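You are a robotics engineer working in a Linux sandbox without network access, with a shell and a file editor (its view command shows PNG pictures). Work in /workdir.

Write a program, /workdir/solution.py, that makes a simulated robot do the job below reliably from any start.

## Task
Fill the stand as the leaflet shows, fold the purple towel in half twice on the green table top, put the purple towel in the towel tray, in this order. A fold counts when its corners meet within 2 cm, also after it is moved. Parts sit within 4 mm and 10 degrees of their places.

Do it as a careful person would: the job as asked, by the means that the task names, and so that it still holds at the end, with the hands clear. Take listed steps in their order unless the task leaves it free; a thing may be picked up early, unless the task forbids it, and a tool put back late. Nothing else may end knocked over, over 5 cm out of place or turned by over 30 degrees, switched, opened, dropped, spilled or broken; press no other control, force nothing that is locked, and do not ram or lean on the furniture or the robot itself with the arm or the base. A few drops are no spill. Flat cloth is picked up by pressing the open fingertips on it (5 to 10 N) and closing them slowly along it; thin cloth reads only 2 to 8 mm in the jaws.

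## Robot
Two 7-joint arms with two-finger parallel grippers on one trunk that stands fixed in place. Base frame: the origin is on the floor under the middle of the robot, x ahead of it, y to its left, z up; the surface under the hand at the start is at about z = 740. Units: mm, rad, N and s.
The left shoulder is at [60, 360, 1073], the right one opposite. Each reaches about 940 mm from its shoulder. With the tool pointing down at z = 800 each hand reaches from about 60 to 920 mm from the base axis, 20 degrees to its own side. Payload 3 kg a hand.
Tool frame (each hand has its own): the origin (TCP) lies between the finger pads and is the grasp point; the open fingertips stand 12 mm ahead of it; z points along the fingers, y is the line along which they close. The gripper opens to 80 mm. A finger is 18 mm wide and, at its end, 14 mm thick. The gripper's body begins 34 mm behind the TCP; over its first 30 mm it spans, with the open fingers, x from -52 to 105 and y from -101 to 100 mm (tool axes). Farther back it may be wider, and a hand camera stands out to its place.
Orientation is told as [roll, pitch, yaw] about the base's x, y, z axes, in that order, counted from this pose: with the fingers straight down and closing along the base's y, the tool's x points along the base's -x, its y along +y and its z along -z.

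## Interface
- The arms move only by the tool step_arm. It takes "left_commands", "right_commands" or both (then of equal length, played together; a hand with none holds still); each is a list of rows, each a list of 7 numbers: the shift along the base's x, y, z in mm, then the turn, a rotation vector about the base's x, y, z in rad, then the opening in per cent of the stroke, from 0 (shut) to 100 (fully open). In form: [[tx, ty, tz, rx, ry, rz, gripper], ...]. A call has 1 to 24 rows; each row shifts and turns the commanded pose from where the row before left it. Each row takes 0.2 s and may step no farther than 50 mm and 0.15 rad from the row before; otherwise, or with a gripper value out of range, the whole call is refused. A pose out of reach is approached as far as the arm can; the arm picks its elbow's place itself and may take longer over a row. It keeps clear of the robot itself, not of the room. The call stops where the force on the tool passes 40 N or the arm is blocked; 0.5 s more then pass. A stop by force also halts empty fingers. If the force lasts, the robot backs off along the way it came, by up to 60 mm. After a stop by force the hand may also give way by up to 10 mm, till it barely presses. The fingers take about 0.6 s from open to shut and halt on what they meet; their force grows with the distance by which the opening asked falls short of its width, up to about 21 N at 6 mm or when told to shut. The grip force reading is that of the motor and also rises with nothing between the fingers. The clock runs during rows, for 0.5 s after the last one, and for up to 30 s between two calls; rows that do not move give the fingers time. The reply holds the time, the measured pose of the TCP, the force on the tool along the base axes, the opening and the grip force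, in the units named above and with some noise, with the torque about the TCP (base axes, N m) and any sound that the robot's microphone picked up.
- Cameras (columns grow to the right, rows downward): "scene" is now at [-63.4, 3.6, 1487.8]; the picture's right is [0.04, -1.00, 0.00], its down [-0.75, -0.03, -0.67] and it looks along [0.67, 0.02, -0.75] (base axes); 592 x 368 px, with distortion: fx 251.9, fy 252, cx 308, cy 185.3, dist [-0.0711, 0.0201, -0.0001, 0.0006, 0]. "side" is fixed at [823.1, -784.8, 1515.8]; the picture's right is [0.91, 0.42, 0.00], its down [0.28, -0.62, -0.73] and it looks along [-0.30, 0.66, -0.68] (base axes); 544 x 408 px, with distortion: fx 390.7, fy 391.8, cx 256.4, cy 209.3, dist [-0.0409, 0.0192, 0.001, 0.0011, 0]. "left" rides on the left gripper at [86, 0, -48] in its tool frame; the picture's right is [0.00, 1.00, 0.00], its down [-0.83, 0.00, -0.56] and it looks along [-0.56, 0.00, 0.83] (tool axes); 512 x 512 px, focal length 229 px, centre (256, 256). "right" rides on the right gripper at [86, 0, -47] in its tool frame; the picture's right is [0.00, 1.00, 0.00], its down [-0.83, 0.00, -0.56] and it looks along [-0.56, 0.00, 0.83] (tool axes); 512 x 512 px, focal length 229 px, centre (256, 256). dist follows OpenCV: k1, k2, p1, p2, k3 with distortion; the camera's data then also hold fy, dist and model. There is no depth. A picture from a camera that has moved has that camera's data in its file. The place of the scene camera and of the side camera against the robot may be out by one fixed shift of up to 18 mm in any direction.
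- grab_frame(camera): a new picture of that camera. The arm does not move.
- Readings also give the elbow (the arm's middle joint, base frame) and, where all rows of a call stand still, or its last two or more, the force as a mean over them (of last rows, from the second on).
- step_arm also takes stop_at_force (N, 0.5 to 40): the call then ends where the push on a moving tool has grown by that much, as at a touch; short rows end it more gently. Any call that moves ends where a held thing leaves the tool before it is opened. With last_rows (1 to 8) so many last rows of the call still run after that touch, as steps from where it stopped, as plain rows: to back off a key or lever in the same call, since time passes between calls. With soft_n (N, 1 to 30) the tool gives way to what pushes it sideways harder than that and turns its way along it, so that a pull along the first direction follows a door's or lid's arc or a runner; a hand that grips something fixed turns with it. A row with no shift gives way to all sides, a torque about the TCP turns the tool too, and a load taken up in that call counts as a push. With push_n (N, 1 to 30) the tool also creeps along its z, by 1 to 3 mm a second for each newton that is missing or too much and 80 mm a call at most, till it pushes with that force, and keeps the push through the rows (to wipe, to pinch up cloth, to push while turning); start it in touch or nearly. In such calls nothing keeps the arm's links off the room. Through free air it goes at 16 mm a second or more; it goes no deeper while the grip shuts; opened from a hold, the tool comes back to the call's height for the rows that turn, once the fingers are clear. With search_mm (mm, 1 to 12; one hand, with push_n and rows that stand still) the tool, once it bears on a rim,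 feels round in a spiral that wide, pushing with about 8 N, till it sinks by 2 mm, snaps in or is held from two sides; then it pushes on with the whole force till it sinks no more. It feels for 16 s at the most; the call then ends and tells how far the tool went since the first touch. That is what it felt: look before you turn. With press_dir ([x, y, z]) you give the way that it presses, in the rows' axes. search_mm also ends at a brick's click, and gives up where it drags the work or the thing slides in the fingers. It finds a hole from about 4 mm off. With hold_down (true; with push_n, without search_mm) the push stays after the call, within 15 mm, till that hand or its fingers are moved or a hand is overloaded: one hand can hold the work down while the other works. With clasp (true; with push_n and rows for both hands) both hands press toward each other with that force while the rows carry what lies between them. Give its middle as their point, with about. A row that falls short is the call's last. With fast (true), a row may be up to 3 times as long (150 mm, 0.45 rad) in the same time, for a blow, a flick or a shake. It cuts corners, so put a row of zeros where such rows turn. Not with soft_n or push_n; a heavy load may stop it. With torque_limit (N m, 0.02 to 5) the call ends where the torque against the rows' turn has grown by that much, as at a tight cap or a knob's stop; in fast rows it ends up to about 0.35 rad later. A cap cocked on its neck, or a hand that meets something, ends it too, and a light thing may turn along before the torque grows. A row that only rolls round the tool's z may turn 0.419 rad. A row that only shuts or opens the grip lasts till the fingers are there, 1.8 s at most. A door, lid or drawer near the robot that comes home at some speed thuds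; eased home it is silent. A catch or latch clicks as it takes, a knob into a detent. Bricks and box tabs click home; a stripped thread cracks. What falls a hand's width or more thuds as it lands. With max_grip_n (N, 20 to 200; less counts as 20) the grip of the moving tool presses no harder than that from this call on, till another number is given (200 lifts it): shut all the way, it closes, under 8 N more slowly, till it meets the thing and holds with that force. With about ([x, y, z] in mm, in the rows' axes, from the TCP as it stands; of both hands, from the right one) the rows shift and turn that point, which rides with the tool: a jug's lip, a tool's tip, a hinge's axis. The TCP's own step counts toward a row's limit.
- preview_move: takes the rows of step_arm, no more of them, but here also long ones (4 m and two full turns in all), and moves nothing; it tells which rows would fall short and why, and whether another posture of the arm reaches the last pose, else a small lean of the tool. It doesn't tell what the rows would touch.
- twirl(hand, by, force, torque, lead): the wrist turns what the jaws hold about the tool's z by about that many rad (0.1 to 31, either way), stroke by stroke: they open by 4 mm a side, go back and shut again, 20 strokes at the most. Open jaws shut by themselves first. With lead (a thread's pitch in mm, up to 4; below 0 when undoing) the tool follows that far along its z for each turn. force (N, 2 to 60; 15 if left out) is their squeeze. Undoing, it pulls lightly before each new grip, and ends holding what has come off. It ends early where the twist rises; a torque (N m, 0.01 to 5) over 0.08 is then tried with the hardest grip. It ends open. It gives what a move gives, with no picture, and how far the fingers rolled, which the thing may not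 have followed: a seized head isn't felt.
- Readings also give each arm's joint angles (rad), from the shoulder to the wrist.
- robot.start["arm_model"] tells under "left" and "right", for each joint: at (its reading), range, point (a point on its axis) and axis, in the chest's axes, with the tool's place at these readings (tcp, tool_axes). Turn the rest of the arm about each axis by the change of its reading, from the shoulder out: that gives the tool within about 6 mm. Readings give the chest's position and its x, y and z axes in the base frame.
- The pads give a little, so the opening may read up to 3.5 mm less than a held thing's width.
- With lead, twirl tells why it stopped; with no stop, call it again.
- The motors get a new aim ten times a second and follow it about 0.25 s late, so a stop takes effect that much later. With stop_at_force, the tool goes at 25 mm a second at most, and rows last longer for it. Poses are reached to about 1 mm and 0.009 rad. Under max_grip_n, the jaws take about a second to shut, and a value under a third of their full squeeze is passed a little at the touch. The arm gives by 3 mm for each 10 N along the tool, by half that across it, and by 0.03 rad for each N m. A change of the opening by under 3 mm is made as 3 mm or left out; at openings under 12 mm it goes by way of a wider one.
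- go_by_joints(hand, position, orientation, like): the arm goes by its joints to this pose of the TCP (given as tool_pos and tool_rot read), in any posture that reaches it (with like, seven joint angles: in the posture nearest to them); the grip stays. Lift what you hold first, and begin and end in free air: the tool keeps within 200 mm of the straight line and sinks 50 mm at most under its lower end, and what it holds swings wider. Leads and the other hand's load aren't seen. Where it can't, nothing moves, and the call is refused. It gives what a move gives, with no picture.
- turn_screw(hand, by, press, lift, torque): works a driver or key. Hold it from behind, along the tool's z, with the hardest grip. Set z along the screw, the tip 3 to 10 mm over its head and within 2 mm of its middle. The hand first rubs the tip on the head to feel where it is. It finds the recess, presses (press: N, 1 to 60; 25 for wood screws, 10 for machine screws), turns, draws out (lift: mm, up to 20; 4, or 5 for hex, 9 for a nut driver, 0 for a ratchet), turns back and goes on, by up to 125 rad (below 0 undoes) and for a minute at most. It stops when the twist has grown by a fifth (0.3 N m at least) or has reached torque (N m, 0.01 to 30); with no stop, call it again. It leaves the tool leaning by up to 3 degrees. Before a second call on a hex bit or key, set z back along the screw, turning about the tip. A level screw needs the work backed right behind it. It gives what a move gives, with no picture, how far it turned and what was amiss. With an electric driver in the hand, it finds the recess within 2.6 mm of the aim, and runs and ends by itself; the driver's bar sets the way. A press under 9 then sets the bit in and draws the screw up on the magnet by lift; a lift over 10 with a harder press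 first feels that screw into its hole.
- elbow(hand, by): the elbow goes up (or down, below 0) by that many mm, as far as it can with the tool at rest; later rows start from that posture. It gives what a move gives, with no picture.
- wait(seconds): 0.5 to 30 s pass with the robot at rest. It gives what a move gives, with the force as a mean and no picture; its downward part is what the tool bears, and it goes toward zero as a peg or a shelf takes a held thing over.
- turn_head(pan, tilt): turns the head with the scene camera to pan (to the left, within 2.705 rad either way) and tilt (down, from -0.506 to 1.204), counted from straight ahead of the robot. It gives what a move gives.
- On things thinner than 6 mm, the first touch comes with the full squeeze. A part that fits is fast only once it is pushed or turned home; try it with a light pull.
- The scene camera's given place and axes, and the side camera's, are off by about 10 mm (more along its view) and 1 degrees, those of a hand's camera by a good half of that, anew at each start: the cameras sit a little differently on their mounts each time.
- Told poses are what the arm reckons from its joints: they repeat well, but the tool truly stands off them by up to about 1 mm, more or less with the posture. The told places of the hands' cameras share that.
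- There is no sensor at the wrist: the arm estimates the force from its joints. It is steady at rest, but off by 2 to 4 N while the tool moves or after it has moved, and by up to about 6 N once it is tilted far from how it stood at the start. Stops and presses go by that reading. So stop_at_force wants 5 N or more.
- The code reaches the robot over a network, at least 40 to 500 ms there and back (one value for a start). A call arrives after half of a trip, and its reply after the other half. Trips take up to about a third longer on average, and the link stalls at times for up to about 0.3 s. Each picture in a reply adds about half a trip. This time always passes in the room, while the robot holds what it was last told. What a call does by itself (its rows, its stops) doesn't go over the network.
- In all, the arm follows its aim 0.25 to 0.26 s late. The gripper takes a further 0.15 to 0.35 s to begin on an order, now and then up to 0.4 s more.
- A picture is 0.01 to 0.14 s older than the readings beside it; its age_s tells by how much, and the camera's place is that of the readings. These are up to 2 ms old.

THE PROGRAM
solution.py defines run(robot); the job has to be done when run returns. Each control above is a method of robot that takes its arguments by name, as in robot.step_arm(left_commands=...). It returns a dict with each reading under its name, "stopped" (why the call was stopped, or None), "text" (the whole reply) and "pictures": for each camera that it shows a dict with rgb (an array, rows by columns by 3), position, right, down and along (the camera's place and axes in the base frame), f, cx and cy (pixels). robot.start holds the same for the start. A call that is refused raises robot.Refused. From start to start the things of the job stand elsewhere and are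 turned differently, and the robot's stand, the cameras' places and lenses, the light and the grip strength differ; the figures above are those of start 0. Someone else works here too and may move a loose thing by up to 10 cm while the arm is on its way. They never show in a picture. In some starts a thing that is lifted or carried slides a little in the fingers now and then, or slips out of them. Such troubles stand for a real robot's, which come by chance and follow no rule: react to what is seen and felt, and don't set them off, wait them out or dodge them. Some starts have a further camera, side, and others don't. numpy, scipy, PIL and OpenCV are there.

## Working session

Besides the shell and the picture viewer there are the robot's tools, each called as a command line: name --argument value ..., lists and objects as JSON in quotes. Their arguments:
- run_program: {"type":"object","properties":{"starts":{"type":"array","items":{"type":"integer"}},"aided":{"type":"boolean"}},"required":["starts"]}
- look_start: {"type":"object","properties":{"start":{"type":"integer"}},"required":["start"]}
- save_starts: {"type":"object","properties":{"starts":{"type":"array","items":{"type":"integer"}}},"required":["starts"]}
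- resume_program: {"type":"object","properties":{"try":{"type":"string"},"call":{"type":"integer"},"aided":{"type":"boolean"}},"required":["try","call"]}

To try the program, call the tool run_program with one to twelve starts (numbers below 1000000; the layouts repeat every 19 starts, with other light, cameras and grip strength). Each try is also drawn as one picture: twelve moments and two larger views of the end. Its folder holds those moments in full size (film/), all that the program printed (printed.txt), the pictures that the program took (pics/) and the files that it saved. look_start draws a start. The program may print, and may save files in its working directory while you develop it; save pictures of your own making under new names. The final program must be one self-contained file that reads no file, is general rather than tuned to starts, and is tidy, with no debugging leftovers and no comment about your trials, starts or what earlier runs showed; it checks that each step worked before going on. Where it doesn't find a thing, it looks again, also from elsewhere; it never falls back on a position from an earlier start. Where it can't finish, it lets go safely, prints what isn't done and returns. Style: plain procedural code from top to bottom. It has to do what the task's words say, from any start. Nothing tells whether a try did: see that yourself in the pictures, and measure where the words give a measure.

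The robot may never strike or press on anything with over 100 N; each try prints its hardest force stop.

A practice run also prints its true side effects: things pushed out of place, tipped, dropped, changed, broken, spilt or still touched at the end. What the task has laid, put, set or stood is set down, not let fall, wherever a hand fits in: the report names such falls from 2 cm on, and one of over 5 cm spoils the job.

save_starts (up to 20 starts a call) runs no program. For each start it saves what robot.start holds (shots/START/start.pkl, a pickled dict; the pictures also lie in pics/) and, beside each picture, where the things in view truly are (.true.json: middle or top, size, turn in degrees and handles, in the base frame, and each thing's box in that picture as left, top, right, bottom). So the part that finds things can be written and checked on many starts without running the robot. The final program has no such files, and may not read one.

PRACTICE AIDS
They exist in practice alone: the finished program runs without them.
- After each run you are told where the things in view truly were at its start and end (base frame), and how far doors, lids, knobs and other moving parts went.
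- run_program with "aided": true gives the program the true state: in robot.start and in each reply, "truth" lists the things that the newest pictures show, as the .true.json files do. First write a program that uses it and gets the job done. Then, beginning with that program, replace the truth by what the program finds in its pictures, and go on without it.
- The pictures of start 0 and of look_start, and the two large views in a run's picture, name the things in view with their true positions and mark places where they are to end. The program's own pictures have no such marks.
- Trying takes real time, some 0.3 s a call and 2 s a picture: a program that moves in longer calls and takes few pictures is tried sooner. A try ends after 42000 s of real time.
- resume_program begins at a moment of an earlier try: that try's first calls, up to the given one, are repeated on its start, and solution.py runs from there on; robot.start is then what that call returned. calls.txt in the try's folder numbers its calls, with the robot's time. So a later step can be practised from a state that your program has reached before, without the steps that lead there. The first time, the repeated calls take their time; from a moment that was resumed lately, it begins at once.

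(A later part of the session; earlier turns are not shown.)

```bash
cd /workdir; cat src/p3_stand.py
```

```text
# ---------------------------------------------------------------- the table and what is on it

SURVEYS = (((380, 330), (560, 210)), ((340, 480), (480, 300), (640, 200)), ((420, 220), (600, 400)))


def survey(bot, spots):
    """Pictures of the whole table, from both hands."""
    views = []
    for x, y in spots:
        travel(bot, {hand: pose_at((x, y * SIDE[hand]), 1130, 0.0, 0.15) for hand in HANDS}, opening=STROKE)
        views += [look(bot, hand) for hand in HANDS]
    return views


def find_table(views):
    """The lowest and highest x and y of the green top."""
    xs, ys = np.arange(100, 1100, 8), np.arange(-1000, 1000, 8)
    spots = at_height(lattice(xs, ys), TABLE)
    green = np.any([colours_at(view, spots) == GREEN for view in views], axis=0).reshape(len(xs), len(ys))
    green = cv2.morphologyEx(green.astype(np.uint8), cv2.MORPH_OPEN, np.ones((5, 5), np.uint8))
    top = spots[largest_patch(green).ravel(), :2]
    return np.percentile(top, [0.1, 99.9], axis=0) if len(top) else None


def largest_patch(mask):
    count, labels, stats, _ = cv2.connectedComponentsWithStats(mask.astype(np.uint8))
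    return labels == 1 + np.argmax(stats[1:, cv2.CC_STAT_AREA]) if count > 1 else labels > 0


def inside(spots, place, half_x, half_y):
    """Which spots lie in a rectangle about the place."""
    return np.all(np.abs(turned(spots - place[:2], -place[2])) < (half_x, half_y), axis=-1)


def table_spots(scene, spacing, margin=0.0):
    (x0, y0), (x1, y1) = scene.table
    return lattice(np.arange(x0 + margin, x1 - margin, spacing), np.arange(y0 + margin, y1 - margin, spacing))


def open_spots(scene, spacing, margin=0.0):
    """Spots of the table off the stand, the tray and the leaflet."""
    spots = table_spots(scene, spacing, margin)
    behind_edge = placed([150, 0], scene.leaflet.place)
    return spots[~(inside(spots, scene.stand.place, 64 + margin, 98 + margin)
                   | inside(spots, scene.tray.place, 110 + margin, 150 + margin)
                   | inside(spots, np.r_[behind_edge, scene.leaflet.place[2]], 150 + margin, 210 + margin))]


def find_furnishings(scene, views):
    """Note where the table, the stand, the tray and the leaflet are; tells whether all were seen."""
    scene.table = find_table(views)
    if scene.table is None:
        return False
    spots = table_spots(scene, 10)
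    for thing, least, size in ((scene.tray, 0.75, (130, 170)), (scene.stand, 0.7, (70, 100)),
                               (scene.leaflet, 0.7, (0, 0))):
        thing.place, score = find(views, thing.look, spots, 10)
        if score < least:
            return False
        spots = spots[~inside(spots, thing.place, *size)]
    return True


def find_loose_parts(scene, views):
    """Note roughly where the parts are that aren't in the stand yet."""
    for view in views:
        points = table_points(view)
        view.colour[np.any((points < scene.table[0] + 12) | (points > scene.table[1] - 12), axis=-1)] = 0
        for thing in (scene.leaflet, scene.tray):
            hull = placed(thing.hull, thing.place)
            pixels = project(view, hull[(hull - view.origin) @ view.axes[2] > 50])
            if len(pixels):
                cv2.fillConvexPoly(view.colour, cv2.convexHull(pixels.astype(np.int32)), 0)
    spots = open_spots(scene, 6, 10)
    for part in scene.parts:
        if not part.seated:
            place, score = find(views, part.hint, spots, 6)
            part.place, part.lift = place if score > 0.1 else None, 0.0
    spots = at_height(open_spots(scene, 12), TABLE + 20)
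    colours = np.array([colours_at(view, spots) for view in views])
    scene.towel = spots[2 * np.sum(colours == PURPLE, axis=0) > np.count_nonzero(colours, axis=0)]


def obstacles(scene, *without):
    """Points on the things that a hand has to keep clear of."""
    hulls = [(thing, thing.hull) for thing in (scene.stand, scene.tray, scene.leaflet)]
    hulls += [(part, part.stance.hull + [0, 0, part.lift]) for part in scene.parts]
    return np.vstack([placed(hull, thing.place) for thing, hull in hulls
                      if thing.place is not None and not any(thing is other for other in without)])


def clearance(pose, gap, points):
    """The least distance of the hand from the points; below 0 where they meet."""
    local = (points - pose[:3]) @ tool_axes(pose)
    local[:, 1] = np.abs(local[:, 1])
    boxes = np.array([[(-9, gap / 2, -6), (9, gap / 2 + 16, 12)], [(-11, gap / 2, -34), (11, gap / 2 + 25, -6)],
                      [(-26, -103, -110), (26, 103, -34)], [(-54, -19, -100), (110, 19, -42)],
                      [(-46, -98, -156), (46, 98, -100)], [(-70, -70, -280), (70, 70, -150)]])
    beyond = np.maximum(boxes[:, :1] - local, local - boxes[:, 1:])
    return (np.linalg.norm(np.maximum(beyond, 0), axis=2) + np.minimum(beyond.max(axis=2), 0)).min(initial=np.inf)


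def can_take(hand, pose):
    """Whether the pose lies within the hand's reach and the turn of its wrist."""
    return reach_margin(hand, pose) > 0 and abs(pose[3] - middle_yaw(hand, pose)) < 2.6


def calibration_poses(scene, hand, thing, distance):
    """Free poses from which the hand's camera sees the thing in many ways."""
    target, points = at_height(thing.place[:2], STAND_TOP), obstacles(scene)
    poses = []
    for turn, pitch, nearer in ((1.7, 0.4, 0.92), (0.8, 0.0, 1.0), (0.0, 0.55, 0.83), (-0.8, 0.0, 1.0),
                                (-1.6, 0.55, 0.72), (-2.3, 0.1, 1.0)):
        yaw = middle_yaw(hand, target) + SIDE[hand] * turn
        tries = [viewpoint(target, yaw, pitch * share, distance * (1 + (nearer - 1) * share))
                 for share in (1.0, 0.6, 0.3)]
        poses += [pose for pose in tries if can_take(hand, pose) and clearance(pose, STROKE, points) > 35
                  and pose[2] > TRAVEL - 10][:1]
    return poses


def calibrate_cameras(bot, scene):
    """Calibrate the left camera on the stand and the right one on the tray."""
    targets = {"left": (scene.stand, 240), "right": (scene.tray, 340)}
    poses = {hand: calibration_poses(scene, hand, *target) for hand, target in targets.items()}
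    views = {hand: [] for hand in targets}
    while any(poses.values()):
        goals = {hand: poses[hand].pop() for hand in poses if poses[hand]}
        travel(bot, goals, level=TABLE + 190)
        for hand in goals:
            views[hand].append(look(bot, hand))
    return all([calibrate(bot, views[hand], thing) for hand, (thing, _) in targets.items()])


def look_round(bot, scene):
    """Find everything on the table and calibrate the cameras."""
    for spots in SURVEYS:
        views = survey(bot, spots)
        if find_furnishings(scene, views):
            if calibrate_cameras(bot, scene):
                views = [correct_view(view, bot.mount_error[view.hand]) for view in views]
                scene.table = find_table(views)
                scene.leaflet.place = find(views, LEAFLET.look, spots_round(scene.leaflet.place, 30, 5), 5)[0]
                find_loose_parts(scene, views)
                return
    raise Unfinished("the stand, the tray and the leaflet were not all found")


# ---------------------------------------------------------------- filling the stand

SEAT_DEPTH = STAND_FLOOR - TABLE
CARRY_LIFT = 96.0
LEANS = (0.0, 0.14, -0.14, 0.28, -0.28, 0.52, -0.52)


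def seat_of(scene, part):
    return np.r_[placed(part.seat, scene.stand.place), scene.stand.place[2]]


def note_place(scene, thing, place):
    """Note a thing's new place; the parts in the stand go with it."""
    thing.place = place
    for part in scene.parts:
        if part.seated:
            part.place = seat_of(scene, part)


def follow_furnishings(scene, views):
    """Note where the views show that the tray or the stand has been moved."""
    views = [SimpleNamespace(**{**vars(view), "colour": view.colour * (view.colour != PURPLE)}) for view in views]
    for thing in (scene.tray, scene.stand):
        still_there = likeness(views, thing.look, thing.place[None, :2], thing.place[2])[0]
        if still_there < 0.7:
            place, score = find(views, thing.look, spots_round(thing.place, 120, 10), 10)
            if score > max(0.75, still_there + 0.2):
                note_place(scene, thing, place)


def is_round(part):
    return len(part.stance.look.turns) == 1


def rate_holds(place, turns, grip, gap, points):
    """The poses of the hand with this grip on a part at the place, turned in these ways, the best first.

    A grip is the hand's turn against the part, its lean, its offset and its height over the table.
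    """
    grip_turn, lean, offset, height = grip
    points = points[np.linalg.norm(points[:, :2] - place[:2], axis=1) < 330]
    holds = []
    for turn in turns:
        yaw = wrist_yaw("left", place, place[2] + turn + grip_turn)
        pose = pose_at(place[:2] + offset * heading(yaw), TABLE + height, yaw, lean)
        if can_take("left", pose) and can_take("left", raised(pose, CARRY_LIFT)):
            room = clearance(pose, gap, points)
            worth = min(room, 8) + 0.2 * min(room, 20) - 0.5 * abs(yaw - middle_yaw("left", pose))
            if room > 2:
                holds.append(SimpleNamespace(worth=worth, pose=pose, place=place + [0, 0, turn]))
    return sorted(holds, key=lambda hold: -hold.worth)


def free_spot(scene, part):
    """An open place in easy reach of the left hand, turned so that the part is easy to take there."""
    spots = open_spots(scene, 20, 60)
    spots = spots[np.abs(np.linalg.norm(spots - shoulder("left")[:2], axis=1) - 480) < 140]
    points = np.vstack([obstacles(scene, part)[::3], scene.towel])[:, :2]
    room = np.linalg.norm(spots[:, None] - points, axis=2).min(axis=1)
    spot = spots[np.argmax(np.minimum(room, 120) - 0.05 * np.linalg.norm(spots - part.place[:2], axis=1))]
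    return np.r_[spot, middle_yaw("left", spot) - part.stance.holds[0][0]]


def plan_moves(scene, part, aim, holds):
    """Ways to "seat" the part, or to "tip" or "shift" it onto a free spot, the best first."""
    stance, any_turn = part.stance, ALL_ROUND[::2]
    at_pick = np.vstack([obstacles(scene, part), scene.towel[:0] if aim == "shift" else scene.towel])
    at_goal = obstacles(scene, part, scene.stand) if aim == "seat" else np.vstack([at_pick, scene.towel])
    goal = seat_of(scene, part) if aim == "seat" else free_spot(scene, part)
    goal_turns = (any_turn if is_round(part) or aim == "tip" else
                  (0.0, np.pi) if aim == "seat" else np.linspace(-1.3, 1.3, 9))
    plans = []
    for (turn, offset, width), lean in product(holds, stance.tipping[:1] if aim == "tip" else LEANS):
        height = stance.grip_height + 3 * abs(np.sin(lean))
        grip = (turn, lean, offset, height)
        goal_grip = ((turn, stance.tipping[1], 0.0, stance.tipping[2]) if aim == "tip" else
                     (turn, lean, offset, height + SEAT_DEPTH * (aim == "seat")))
        picks = rate_holds(part.place, any_turn if is_round(part) else (0.0,), (turn, lean, offset, height + part.lift),
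                           min(width + 24, STROKE), at_pick)
        puts = rate_holds(goal, goal_turns, goal_grip, min(width + 8, STROKE), at_goal) if picks else []
        plans += [SimpleNamespace(part=part, aim=aim, pick=picks[0].pose, put=put.pose, place=put.place, grip=grip,
                                  width=width, worth=picks[0].worth + put.worth - 12 * abs(lean) - 0.1 * abs(offset))
                  for put in (puts[::2] if aim == "tip" else puts[:1])]
    return sorted(plans, key=lambda plan: -plan.worth)


def neighbours(scene, part, within):
    """The other loose parts that are near this one."""
    return [other for other in scene.parts if other is not part and not other.seated and other.place is not None
            and np.linalg.norm(other.place[:2] - part.place[:2]) < within]


def choose_move(bot, scene, part):
    """The best move that the arm can follow: toward the part's seat, or else one that makes room for that."""
    stance = part.stance
    tipping_holds = stance.holds[:2 if part.name == "soap" else 1]
    options = [(part, "tip", tipping_holds) if stance.tipping else (part, "seat", stance.holds),
               (part, "shift", stance.holds),
               *((other, "shift", other.stance.holds) for other in neighbours(scene, part, 95)),
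               (part, "shift", stance.tight_holds)]
    for option in options:
        for plan in plan_moves(scene, *option)[:12]:
            over_pick, over_put = raised(plan.pick, CARRY_LIFT), raised(plan.put, CARRY_LIFT)
            if can_follow(bot, {"left": [over_pick, plan.pick, over_pick, over_put, plan.put]}):
                return plan
    raise Unfinished(f"the {part.name} is out of reach")


def camera_over(target, pose, height):
    """The pose shifted so that the camera is this high straight above the target."""
    return np.r_[target + [0, 0, height] - tool_axes(pose) @ CAMERA_IN_TOOL, pose[3:]]


def look_down(bot, scene, target, yaws):
    """A picture from straight above the target, with the first of the yaws that fits; None if none does."""
    points = obstacles(scene)
    poses = [camera_over(target, pose_at(target, 0, wrist_yaw("left", target, yaw), pitch), 135)
             for pitch in (0.0, 0.3) for yaw in yaws]
    poses = [at_level(pose, max(pose[2], TRAVEL - 25)) for pose in poses]
    poses = [pose for pose in poses if can_take("left", pose) and clearance(pose, STROKE, points) > 15]
    return look(bot, "left") if poses and travel(bot, {"left": poses[0]}, opening=STROKE) else None


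def measure_part(view, part, reach=45):
    """Note how and exactly where the part is, near where it was last seen; tells whether it is there."""
    fits = []
    for stance in part.stances[:1] if part.seated else part.stances:
        place, score = find([view], stance.look, spots_round(part.place, reach, 3), 3, part.lift)
        agree = 0.4 * (score > 0.86)
        if stance.edges:
            place, _, agree = fit_edges(view, stance.edges, place, part.lift)
        if score > 0.68 and agree > 0.35:
            fits.append((score + agree / 3, stance, place))
    if fits:
        _, part.stance, part.place = max(fits, key=lambda fit: fit[0])
    return bool(fits)


def inspect_part(bot, scene, part, reach=45):
    """Look at the part from straight above and measure it and its neighbours; tells whether it is there."""
    for _ in range(2):
        target = at_height(part.place[:2], TABLE + part.stances[0].height + part.lift)
        view = look_down(bot, scene, target, tool_pose(bot, "left")[3] + np.array([0, 0.6, -0.6, 1.2, -1.2, 2, -2, 3]))
        if not (view and measure_part(view, part, reach)):
            return False
        if np.linalg.norm(part.place[:2] - target[:2]) < 15:
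            break
    for other in () if part.seated else neighbours(scene, part, 110):
        measure_part(view, other, 18)
    return True


def find_mouth(bot, scene, beaker):
    """Look at both ends of the lying beaker and note the darker one as its top."""
    shades = []
    for yaw in beaker.place[2] + np.array([0, np.pi]):
        end = at_height(beaker.place[:2] + 37 * heading(yaw), TABLE + beaker.lift + 25)
        view = look_down(bot, scene, end + np.r_[105 * heading(yaw), 0], yaw + np.pi + np.array([1, -1, 0, 1.4, -1.4]))
        disc = end + turned(lattice([0], [-9, 0, 9], [-3, 4, 11]), yaw)
        shades.append(np.median(sample(view, view.tone[..., 2], disc)) if view else np.nan)
    ahead, behind = np.nan_to_num(shades, nan=-0.45)
    beaker.place[2] += np.pi * (behind < ahead)


def found_on_stand(bot, scene, part):
    """Look for the part on top of the stand and in its hollows."""
    for lift in (STAND_TOP - TABLE, SEAT_DEPTH + 3):
        part.place, part.lift = scene.stand.place, lift
        if inspect_part(bot, scene, part, 96) and inside(part.place[:2], scene.stand.place, 64, 98):
            return True
    part.place, part.lift = None, 0.0
    return False


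def locate_part(bot, scene, part):
    """Find the part anew and measure it."""
    for spots in ((), *SURVEYS):
        if spots:
            views = survey(bot, spots)
            follow_furnishings(scene, views)
            find_loose_parts(scene, views)
            park(bot, ["right"])
        if part.place is not None and inspect_part(bot, scene, part) or spots and found_on_stand(bot, scene, part):
            if part.name == "beaker" and part.stance.tipping:
                find_mouth(bot, scene, part)
            return
    raise Unfinished(f"the {part.name} was not found")


def settle(bot, hand, pose):
    """Bring the hand to the pose as exactly as it goes."""
    for _ in range(2):
        if not arrived(bot, hand, pose, 0.7):
            move(bot, {hand: pose})


def has_part(bot, plan):
    """Whether the fingers are shut on the part; after a stop they are given time to close."""
    if bot.opening["left"]:
        return False
    if bot.reply["stopped"]:
        set_fingers(bot, ["left"], [0])
    return abs(finger_gap(bot, "left") - plan.width + 1.5) < 5


def let_go(bot, plan):
    set_fingers(bot, ["left"], [min(plan.width + 8, STROKE)] * 2)
    pose = tool_pose(bot, "left")
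    move(bot, {"left": at_level(pose, max(pose[2], TRAVEL))}, step=30)


def pick_part(bot, plan):
    """Take the part, if it still is where it was measured, and lift it."""
    part = plan.part
    above = at_level(plan.pick, TABLE + part.lift + part.stance.height + 25)
    if not travel(bot, {"left": above}, opening=min(plan.width + 24, STROKE)):
        return False
    scores = likeness([look(bot, "left")], part.stance.look, spots_round(part.place, 21, 3), part.place[2], part.lift)
    if scores[len(scores) // 2] < max(0.4, 0.7 * scores.max()):
        return False
    if move(bot, {"left": plan.pick}, stop_at_force=9):
        settle(bot, "left", plan.pick)
    if tool_pose(bot, "left")[2] < plan.pick[2] + (14 if part.lift else 3):
        set_fingers(bot, ["left"], [min(plan.width + 4, STROKE), 0], max_grip_n=20)
    if has_part(bot, plan):
        move(bot, {"left": raised(plan.pick, CARRY_LIFT)}, step=30)
        part.lift = 0.0
    if has_part(bot, plan):
        return True
    let_go(bot, plan)
    return False


def measure_stand(bot, scene, pose):
    """Look at the stand with the hand turned and raised as in the pose; tells whether it is there."""
    over = at_level(camera_over(at_height(scene.stand.place[:2], STAND_TOP), pose, 0), pose[2])
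    over[:2] -= 45 * heading(pose[3])
    points = obstacles(scene)
    for share in (1.0, 0.7, 0.4, 0.0):
        goal = pose + share * (over - pose)
        if can_take("left", goal) and clearance(goal, STROKE, points) > 10:
            break
    move(bot, {"left": goal}, step=30)
    view = look(bot, "left")
    for reach in (0, 130):
        place = find([view], STAND.look, spots_round(scene.stand.place, reach, 8), 8)[0] if reach else scene.stand.place
        place, _, agree = fit_edges(view, STAND.edges, place)
        if agree > 0.25:
            note_place(scene, scene.stand, place)
            return True
    return False


def insert_part(bot, scene, plan):
    """Carry the held part to its seat and set it in; tells whether it went down into it."""
    planned_for = scene.stand.place
    if not (measure_stand(bot, scene, raised(plan.put, CARRY_LIFT - SEAT_DEPTH)) and has_part(bot, plan)):
        return False
    home = plan.put + [0, 0, 0, near_angle(scene.stand.place[2] - planned_for[2], 0.0), 0, 0]
    home[:2] = placed(turned(plan.put[:2] - planned_for[:2], -planned_for[2]), scene.stand.place)
    over_rim = raised(home, STAND_TOP - STAND_FLOOR + 17)
    move(bot, {"left": [raised(home, CARRY_LIFT - SEAT_DEPTH), over_rim]}, step=25)
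    if not has_part(bot, plan):
        return False
    settle(bot, "left", over_rim)
    move(bot, {"left": raised(home, -1)}, step=4, stop_at_force=6)
    if has_part(bot, plan) and tool_pose(bot, "left")[2] > home[2] + 4:
        send(bot, {"left": [[0.0] * 7] * 4}, push_n=7, search_mm=5)
    return tool_pose(bot, "left")[2] < home[2] + 11


def set_down(bot, plan, pose):
    """Carry the held part to the pose on the table and leave it there."""
    now = tool_pose(bot, "left")
    level = max(now[2], pose[2] + CARRY_LIFT)
    if move(bot, {"left": [at_level(now, level), at_level(pose, level), raised(pose, 25)]}, step=25):
        move(bot, {"left": raised(pose, -5)}, step=5, stop_at_force=6)
    let_go(bot, plan)


def sits_in_stand(bot, scene, part):
    """Look whether the part sits in its place; before a second look the stand is measured anew."""
    for again in (False, True):
        if again:
            measure_stand(bot, scene, at_level(tool_pose(bot, "left"), TABLE + 150))
        part.place, part.stance, part.seated, part.lift = seat_of(scene, part), part.stances[0], True, SEAT_DEPTH
        if inspect_part(bot, scene, part) and np.linalg.norm(part.place[:2] - seat_of(scene, part)[:2]) < 4:
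            return True
    part.place, part.seated, part.lift = None, False, 0.0
    return False


def seat_part(bot, scene, part):
    """Put one part in its place in the stand and see that it sits there."""
    for _ in range(12):
        locate_part(bot, scene, part)
        plan = choose_move(bot, scene, part)
        if not pick_part(bot, plan):
            continue
        if plan.aim != "seat":
            set_down(bot, plan, plan.put)
            plan.part.place = plan.place
        elif insert_part(bot, scene, plan):
            let_go(bot, plan)
            if sits_in_stand(bot, scene, part):
                return
        elif has_part(bot, plan):
            aside = rate_holds(free_spot(scene, part), ALL_ROUND, plan.grip, plan.width + 8, obstacles(scene, part))
            set_down(bot, plan, aside[0].pose if aside else plan.pick)
            part.place = aside[0].place if aside else part.place
        else:
            let_go(bot, plan)
            part.place = None
    raise Unfinished(f"the {part.name} is not in the stand")


def fill_stand(bot, scene):
    """Seat the parts in their order; those seated before are looked at once more."""
    park(bot, ["right"])
    for part in scene.parts:
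        if not (part.seated and sits_in_stand(bot, scene, part)):
            seat_part(bot, scene, part)
```

```bash
cd /workdir; cat src/dev.py src/state.py; cat build.sh; cat fe.py; cat ev.py; ls; tail -n 40 src_ctx9a/exp.py
```

```text
# ======== dev tail
import os as _os, time as _time, pickle as _pickle, traceback as _tb, functools as _ft
np.set_printoptions(precision=2, suppress=True, linewidth=200)
_D = dict(t0=_time.time(), t=0.0, pics=[], truth={}, depth=0, n=0)
_TRY, _START = (int(v) for v in _os.path.basename(_os.getcwd()).split('_start')) if '_start' in _os.getcwd() else (0, 0)
def log(*a):
    with open("log.txt", "a") as f: print(f"[{_D['n']}] {_D['t']:.0f}/{_time.time()-_D['t0']:.0f}", "  " * _D['depth'], *a, file=f)
def _truth(r):
    for x in r.get('truth') or []:
        if 'centre' in x or x['name'] not in _D['truth']: _D['truth'][x['name']] = x
class _Proxy:
    def __init__(s, r): s._r = r; s.start = r.start; s.Refused = r.Refused; _truth(r.start); _D['t'] = r.start['t']
    def __getattr__(s, name):
        def call(**k):
            _D['n'] += 1
            if _D['t'] > globals().get('_CAP', 1e9): raise RuntimeError('time cap')
            try: r = getattr(s._r, name)(**k)
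            except s._r.Refused as e:
                log('REFUSED', name, str(e)[:200]); raise
            _truth(r); _D['t'] = r.get('t', _D['t'])
            if name == 'grab_frame':
                _D['pics'].append(dict(hand=k['camera'], pic=r['pictures'][k['camera']], truth=r.get('truth'), n=_D['n'], gap=_D.get('gap', {}).get(k['camera'], 80),
                                       reply={a:b for a,b in _D['bot'].reply.items() if a not in ('pictures','truth','arm_model')}, mount=_D['bot'].mount_error.get(k['camera']) if 'bot' in _D else None))
                log('pic', len(_D['pics']) - 1, k['camera'])
            elif name == 'preview_move':
                if 'short' in r['text']: log('preview', r['text'][:220])
            else:
                _D['gap'] = {h: r[h + '_finger_gap'] for h in HANDS}
                hs = [h for h in HANDS if h + '_commands' in k or k.get('hand') == h]
                extra = {a: b for a, b in k.items() if 'commands' not in a and name == 'step_arm'}
                log('.', name if name != 'step_arm' else len(k[hs[0] + '_commands']), extra or '', *[f"{h[0]} {r[h+'_tool_pos']} {np.array(r[h+'_tool_rot'])[::-1]} F{r[h+'_contact_force']} g{r[h+'_finger_gap']}" for h in hs], ('STOP ' + r['stopped'][:150]) if r.get('stopped') else '',
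                    *['NOTE ' + l[:260] for l in r['text'].split('\n') if l and not r.get('stopped') and not l.startswith(('t:', 'left_', 'right_', 'chest', 'head', 'left joints', 'right joints'))])
            return r
        return call
def _short(v):
    if isinstance(v, SimpleNamespace):
        if hasattr(v, 'name'): return v.name
        if hasattr(v, 'robot') or hasattr(v, 'parts') or hasattr(v, 'rgb') or hasattr(v, 'points') or hasattr(v, 'cloth'): return ''
        return '{' + ' '.join(f'{a}={_short(b)}' for a, b in vars(v).items()) + '}'
    if isinstance(v, np.ndarray): return str(v) if v.size <= 12 else f'<{v.shape}>'
    if isinstance(v, (list, tuple)): return '(' + ' '.join(_short(x) for x in v[:6]) + ')'
    if isinstance(v, dict): return '{' + ' '.join(f'{a}:{_short(b)}' for a, b in v.items()) + '}'
    if isinstance(v, float): return f'{v:.2f}'
    return str(v)
def _trace(*names):
    for name in names:
        if name not in globals(): continue
        def wrap(f, name=name):
            def g(*a, **k):
                log('>', name, *[_short(x) for x in a]); _D['depth'] += 1
                try: r = f(*a, **k)
                finally: _D['depth'] -= 1
                log('<', name, _short(r)); return r
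            return g
        globals()[name] = wrap(globals()[name])
def _result(*names):
    for name in names:
        if name not in globals(): continue
        def wrap(f, name=name):
            def g(*a, **k):
                t = _time.process_time(); r = f(*a, **k); log('=', name, _short(r), f'{_time.process_time()-t:.1f}s'); return r
            return g
        globals()[name] = wrap(globals()[name])
_NAMES = {'stand': 'guest stand', 'tray': 'towel tray', 'beaker': 'guest beaker', 'shampoo': 'small shampoo bottle', 'bath foam': 'small bath foam bottle', 'lotion': 'small lotion bottle', 'soap': 'guest soap'}
def _check(name, things):
    f = globals()[name]
    def g(*a, **k):
        r = f(*a, **k)
        for th in things(*a):
            t = _D['truth'].get(_NAMES.get(th.name))
            if t and th.place is not None: log('   err', th.name, th.place[:2] - t['centre'][:2], round(float(np.degrees(near_angle(th.place[2] - np.radians(t['yaw']), 0, np.pi))), 1), 'z', t['foot_top_z'], 'tilt', t['tilt'])
        return r
    globals()[name] = g
_check('look_round', lambda b, s: [s.stand, s.tray, *s.parts]); _check('inspect_part', lambda b, s, p, *a: [p]); _check('measure_stand', lambda b, s, p: [s.stand])
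def _towel():
    t = _D['truth'].get('purple towel')
    if t: log('   TOWEL', [[int(v) for v in c] for c in t['own_corners']], 'open', t['lies_open'], 'top', t['top_z'])
_shape = towel_shape
def towel_shape(*a, **k):
    r = _shape(*a, **k); _towel()
    if r:
        log('   seen', round(r.area), [(c.tip.round().astype(int).tolist(), round(float(c.angle), 1), round(float(c.flaw), 1)) for c in r.corners])
        log('   rect', r.place, r.size, round(float(raggedness(r)), 1))
    return r
_trace('spread_towel', 'pinch', 'take_hold', 'lay_between_hands', 'take_corner', 'take_trailing_tip', 'lay_by_edge', 'lay_by_diagonal', 'trail', 'release', 'fold_lengthwise', 'fold_crosswise', 'carry_to_tray', 'lay_layers', 'give_up_hold')
_result('folds_shown', 'lies_in_tray', 'sits_in_stand', 'choose_mat', 'plan_edges', 'edge_share', 'note_place')
_trace('look_round', 'seat_part', 'pick_part', 'insert_part', 'set_down', 'inspect_part', 'find_mouth', 'found_on_stand')
_result('find', 'fit_edges', 'calibrate', 'choose_move', 'find_table')
_begin = begin
def begin(robot):
    bot, scene = _begin(robot); _D['bot'], _D['scene'] = bot, scene; return bot, scene
_run = run
def run(robot):
    try: (globals().get('dev_run') or _run)(_Proxy(robot))
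    except Exception: log(_tb.format_exc()); print(_tb.format_exc()[-600:])
    finally:
        log('mount', _D['bot'].mount_error if 'bot' in _D else '')
        _pickle.dump(_D['pics'], open('pics.pkl', 'wb'))

_STATE = {
    50: dict(mount={'left': [-4.44, -0.64, 2.94, 3.73, 0.82, -5.92], 'right': [4.15, 2.61, -8.47, 3.32, 3.02, -0.21]}, stand=[561.0, 299.0, -1.3788101090755203], tray=[561.0, -456.0, -1.53588974175501], leaflet=[836.0584806061668, 100.3503516834401, -0.03490658503988664], top=[715.0, -150.0]),
    45: dict(mount={'left': [-0.81, -0.2, 7.53, 5.92, 2.69, -2.3], 'right': [-2.34, 2.57, 3.79, 2.05, -8.8, 19.6]}, stand=[486.0, 325.0, -3.0892327760299634], tray=[498.0, -409.0, -1.2042771838760873], leaflet=[730.0, 183.0, 0.0], top=[615.0, -100.0]),
    39: dict(mount={'left': [1.22, -0.47, -7.66, -1.05, -2.53, -2.02], 'right': [3.88, -1.68, -9.45, -0.7, -7.01, -4.3]}, stand=[527.0, 441.0, -1.9896753472735358], tray=[429.0, -271.0, -1.9722220547535925], leaflet=[709.3653089831924, 346.6330486962248, 0.08726646259971638], top=[565.0, 0.0]),
}
def restore(robot):
    bot, scene = begin(robot); S = _STATE[_START]
    bot.mount_error = {h: np.array(v) for h, v in S['mount'].items()}
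    bot.opening = {h: (0.0 if finger_gap(bot, h) < 25 else finger_gap(bot, h)) for h in HANDS}
    scene.stand.place, scene.tray.place, scene.leaflet.place = (np.array(S[k], float) for k in ('stand', 'tray', 'leaflet'))
    c = np.array(S['top']); scene.table = np.array([c - [360, 690], c + [360, 690]])
    for p in scene.parts: p.place, p.seated, p.lift = seat_of(scene, p), True, 6.
    return bot, scene
#!/bin/sh
cd /workdir; cat src/p[0-9]*.py "$@" > solution.py; python3 -c "import ast;ast.parse(open('solution.py').read())" && python3 -c "import solution" && wc -l solution.py
# fe.py run starts : true corners round the folds, in the frame of the seen rectangle
import sys,re,numpy as np
from scipy.spatial.distance import pdist
run=sys.argv[1]
for i in sys.argv[2].split(','):
    stage=None; C=None; hang=[]; pose=''
    for l in open(f'runs/{run}_start{i}/log.txt'):
        m=re.match(r'\[(\d+)\] (\d+)/\d+\s+(.*)',l)
        if not m: continue
        n,t,s=m.groups(); s=re.sub(r'\s+',' ',s)
        if re.match('> (fold_l|fold_c|carry)',s): stage=s.split()[1][:6]; hang=[]; gaps=[]; n0=n; stops=''
        if stage and s.startswith('. '):
            g=re.findall(r' g([\d.]+)',s); gaps+=['/'.join(g)] if g and float(g[-1])<25 else []
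            if 'left the tool' in s: stops+=' LEFT'
        if s.startswith('TOWEL'):
            C=np.array(eval(s[6:s.index(']]')+2]),float); hang.append(C)
        if s.startswith('rect') and stage:
            v=[float(x) for x in re.findall(r'-?\d+\.?\d*(?:e[-+]\d+)?',s)]; a=v[2]; R=np.array([[np.cos(a),-np.sin(a)],[np.sin(a),np.cos(a)]])
            L=(C[:,:2]-v[:2])@R; o=np.argsort(-C[:,2],kind='stable')
            if stage=='fold_l':
                out=''
                for sg in (-1,1):
                    k=[j for j in o if L[j,1]*sg>0]
                    out+=f" {k} d={(np.abs(L[k[0]])-np.abs(L[k[-1]])).round().astype(int).tolist()}" if k else ' ?'
            else:
                A=L*np.sign(L.mean(axis=0)); out=f" order {o.tolist()} along {A[o,1].round().astype(int).tolist()} across {A[o,0].round().astype(int).tolist()} z {(C[o,2]-740).astype(int).tolist()} MAX {pdist(C[:,:2]).max():.0f}"
            print(f"{i} [{n0}] {stage} {v[3]:.0f}x{v[4]:.0f} r{v[5]:.0f} g{gaps[0] if gaps else ''}>{gaps[-1] if gaps else ''}{stops}".replace('np.int64',''),out.replace('np.int64','').replace('(','').replace(')',''))
            stage=None
# ev.py run starts : compact towel events
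import sys,re
run=sys.argv[1]
for i in sys.argv[2].split(','):
    print('==',i); on=False; line=''; pic=None; tow=''; pics=[]
    for l in open(f'runs/{run}_start{i}/log.txt'):
        m=re.match(r'\[(\d+)\] (\d+)/\d+\s+(.*)',l)
        if not m: continue
        n,t,s=m.groups(); s=re.sub(r'\s+',' ',s)
        if s.startswith('> spread_towel'): on=True
        if s.startswith('pic'): pics.append(int(s.split()[1]))
        if not on: continue
        if s.startswith('TOWEL'): tow=s
        if s.startswith('rect'):
            v=re.findall(r'-?\d+\.?\d*',s)
            line+=f"\n {t}s [{n}] p{pics[-1]} open {tow.split('open')[1].split()[0] if tow else '?'} {float(v[3]):.0f}x{float(v[4]):.0f} r{float(v[5]):.0f}:"
        elif s.startswith('= plan_edges'): line+=' E'+str(re.findall(r'worth=(-?[\d.]+)',s)[:3]).replace("'",'')
        elif s.startswith('> pinch'): line+=' P'+''.join(h[0] for h in re.findall(r'(left|right):',s))
        elif s.startswith('< take_hold'): line+='+' if 'True' in s else '-'
        elif s.startswith('> trail'): line+=' trail'
        elif s.startswith('> take_corner'): line+=' corner'
        elif s.startswith('< take_trailing_tip'): line+=' tip'+('+' if 'True' in s else '-')
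        elif s.startswith('> lay_between'): line+=' LAY'+s.split()[-2]
        elif s.startswith('> fold_l'): line+=' FOLD1'
        elif s.startswith('> fold_c'): line+=' FOLD2'
        elif s.startswith('> carry'): line+=' CARRY'
        elif s.startswith('= note_place'): line+=' MOVED'
        elif s.startswith('preview'): line+=' pv'
        elif 'STOP' in s:
            w=s.split('STOP')[1]; line+=' !'+('left' if 'left the tool' in w else 'touch' if 'as asked' in w or 'grown' in w or 'stop_at' in w else re.sub(r'stopped in row \d+ ','',w)[:45])
    print(line)
build.sh
cal1.py
col.py
dv.py
ev.py
fe.py
full.py
fv.sh
lg.sh
lib0.py
m1.py
mkstate.py
mont.py
off.py
pics
pv.py
runs
seq.py
shots
sl.sh
solution.py
src
src_ctx7
src_ctx9a
src_old
start0
t1.py
t10.py
t11.py
t12.py
t13.py
t14.py
t2.py
t3.py
t4.py
t5.py
t6.py
t7.py
t8.py
t9.py
tv.py
tw.py
v

_CAP = 900
_K = {38: 0, 39: 1, 40: 2, 43: 3, 45: 0, 46: 1, 47: 2, 48: 3, 49: 0, 50: 1, 53: 3, 55: 2}.get(_START, 0)
SKEW = (0.25, 0.45)[_K % 2]
LAST_HEIGHT, LAST_ROLL = ((45.0, 0.5), (62.0, 0.75))[_K // 2]
def snap(bot, *cameras):
    for c in cameras: bot.robot.grab_frame(camera=c)
    _towel()
_release, _pinch = release, pinch
def release(bot, hands, *a, **k):
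    snap(bot, list(hands)[-1], 'scene'); return _release(bot, hands, *a, **k)
def pinch(bot, poses, *a, **k):
    _pinch(bot, poses, *a, **k); snap(bot, list(poses)[-1])
```

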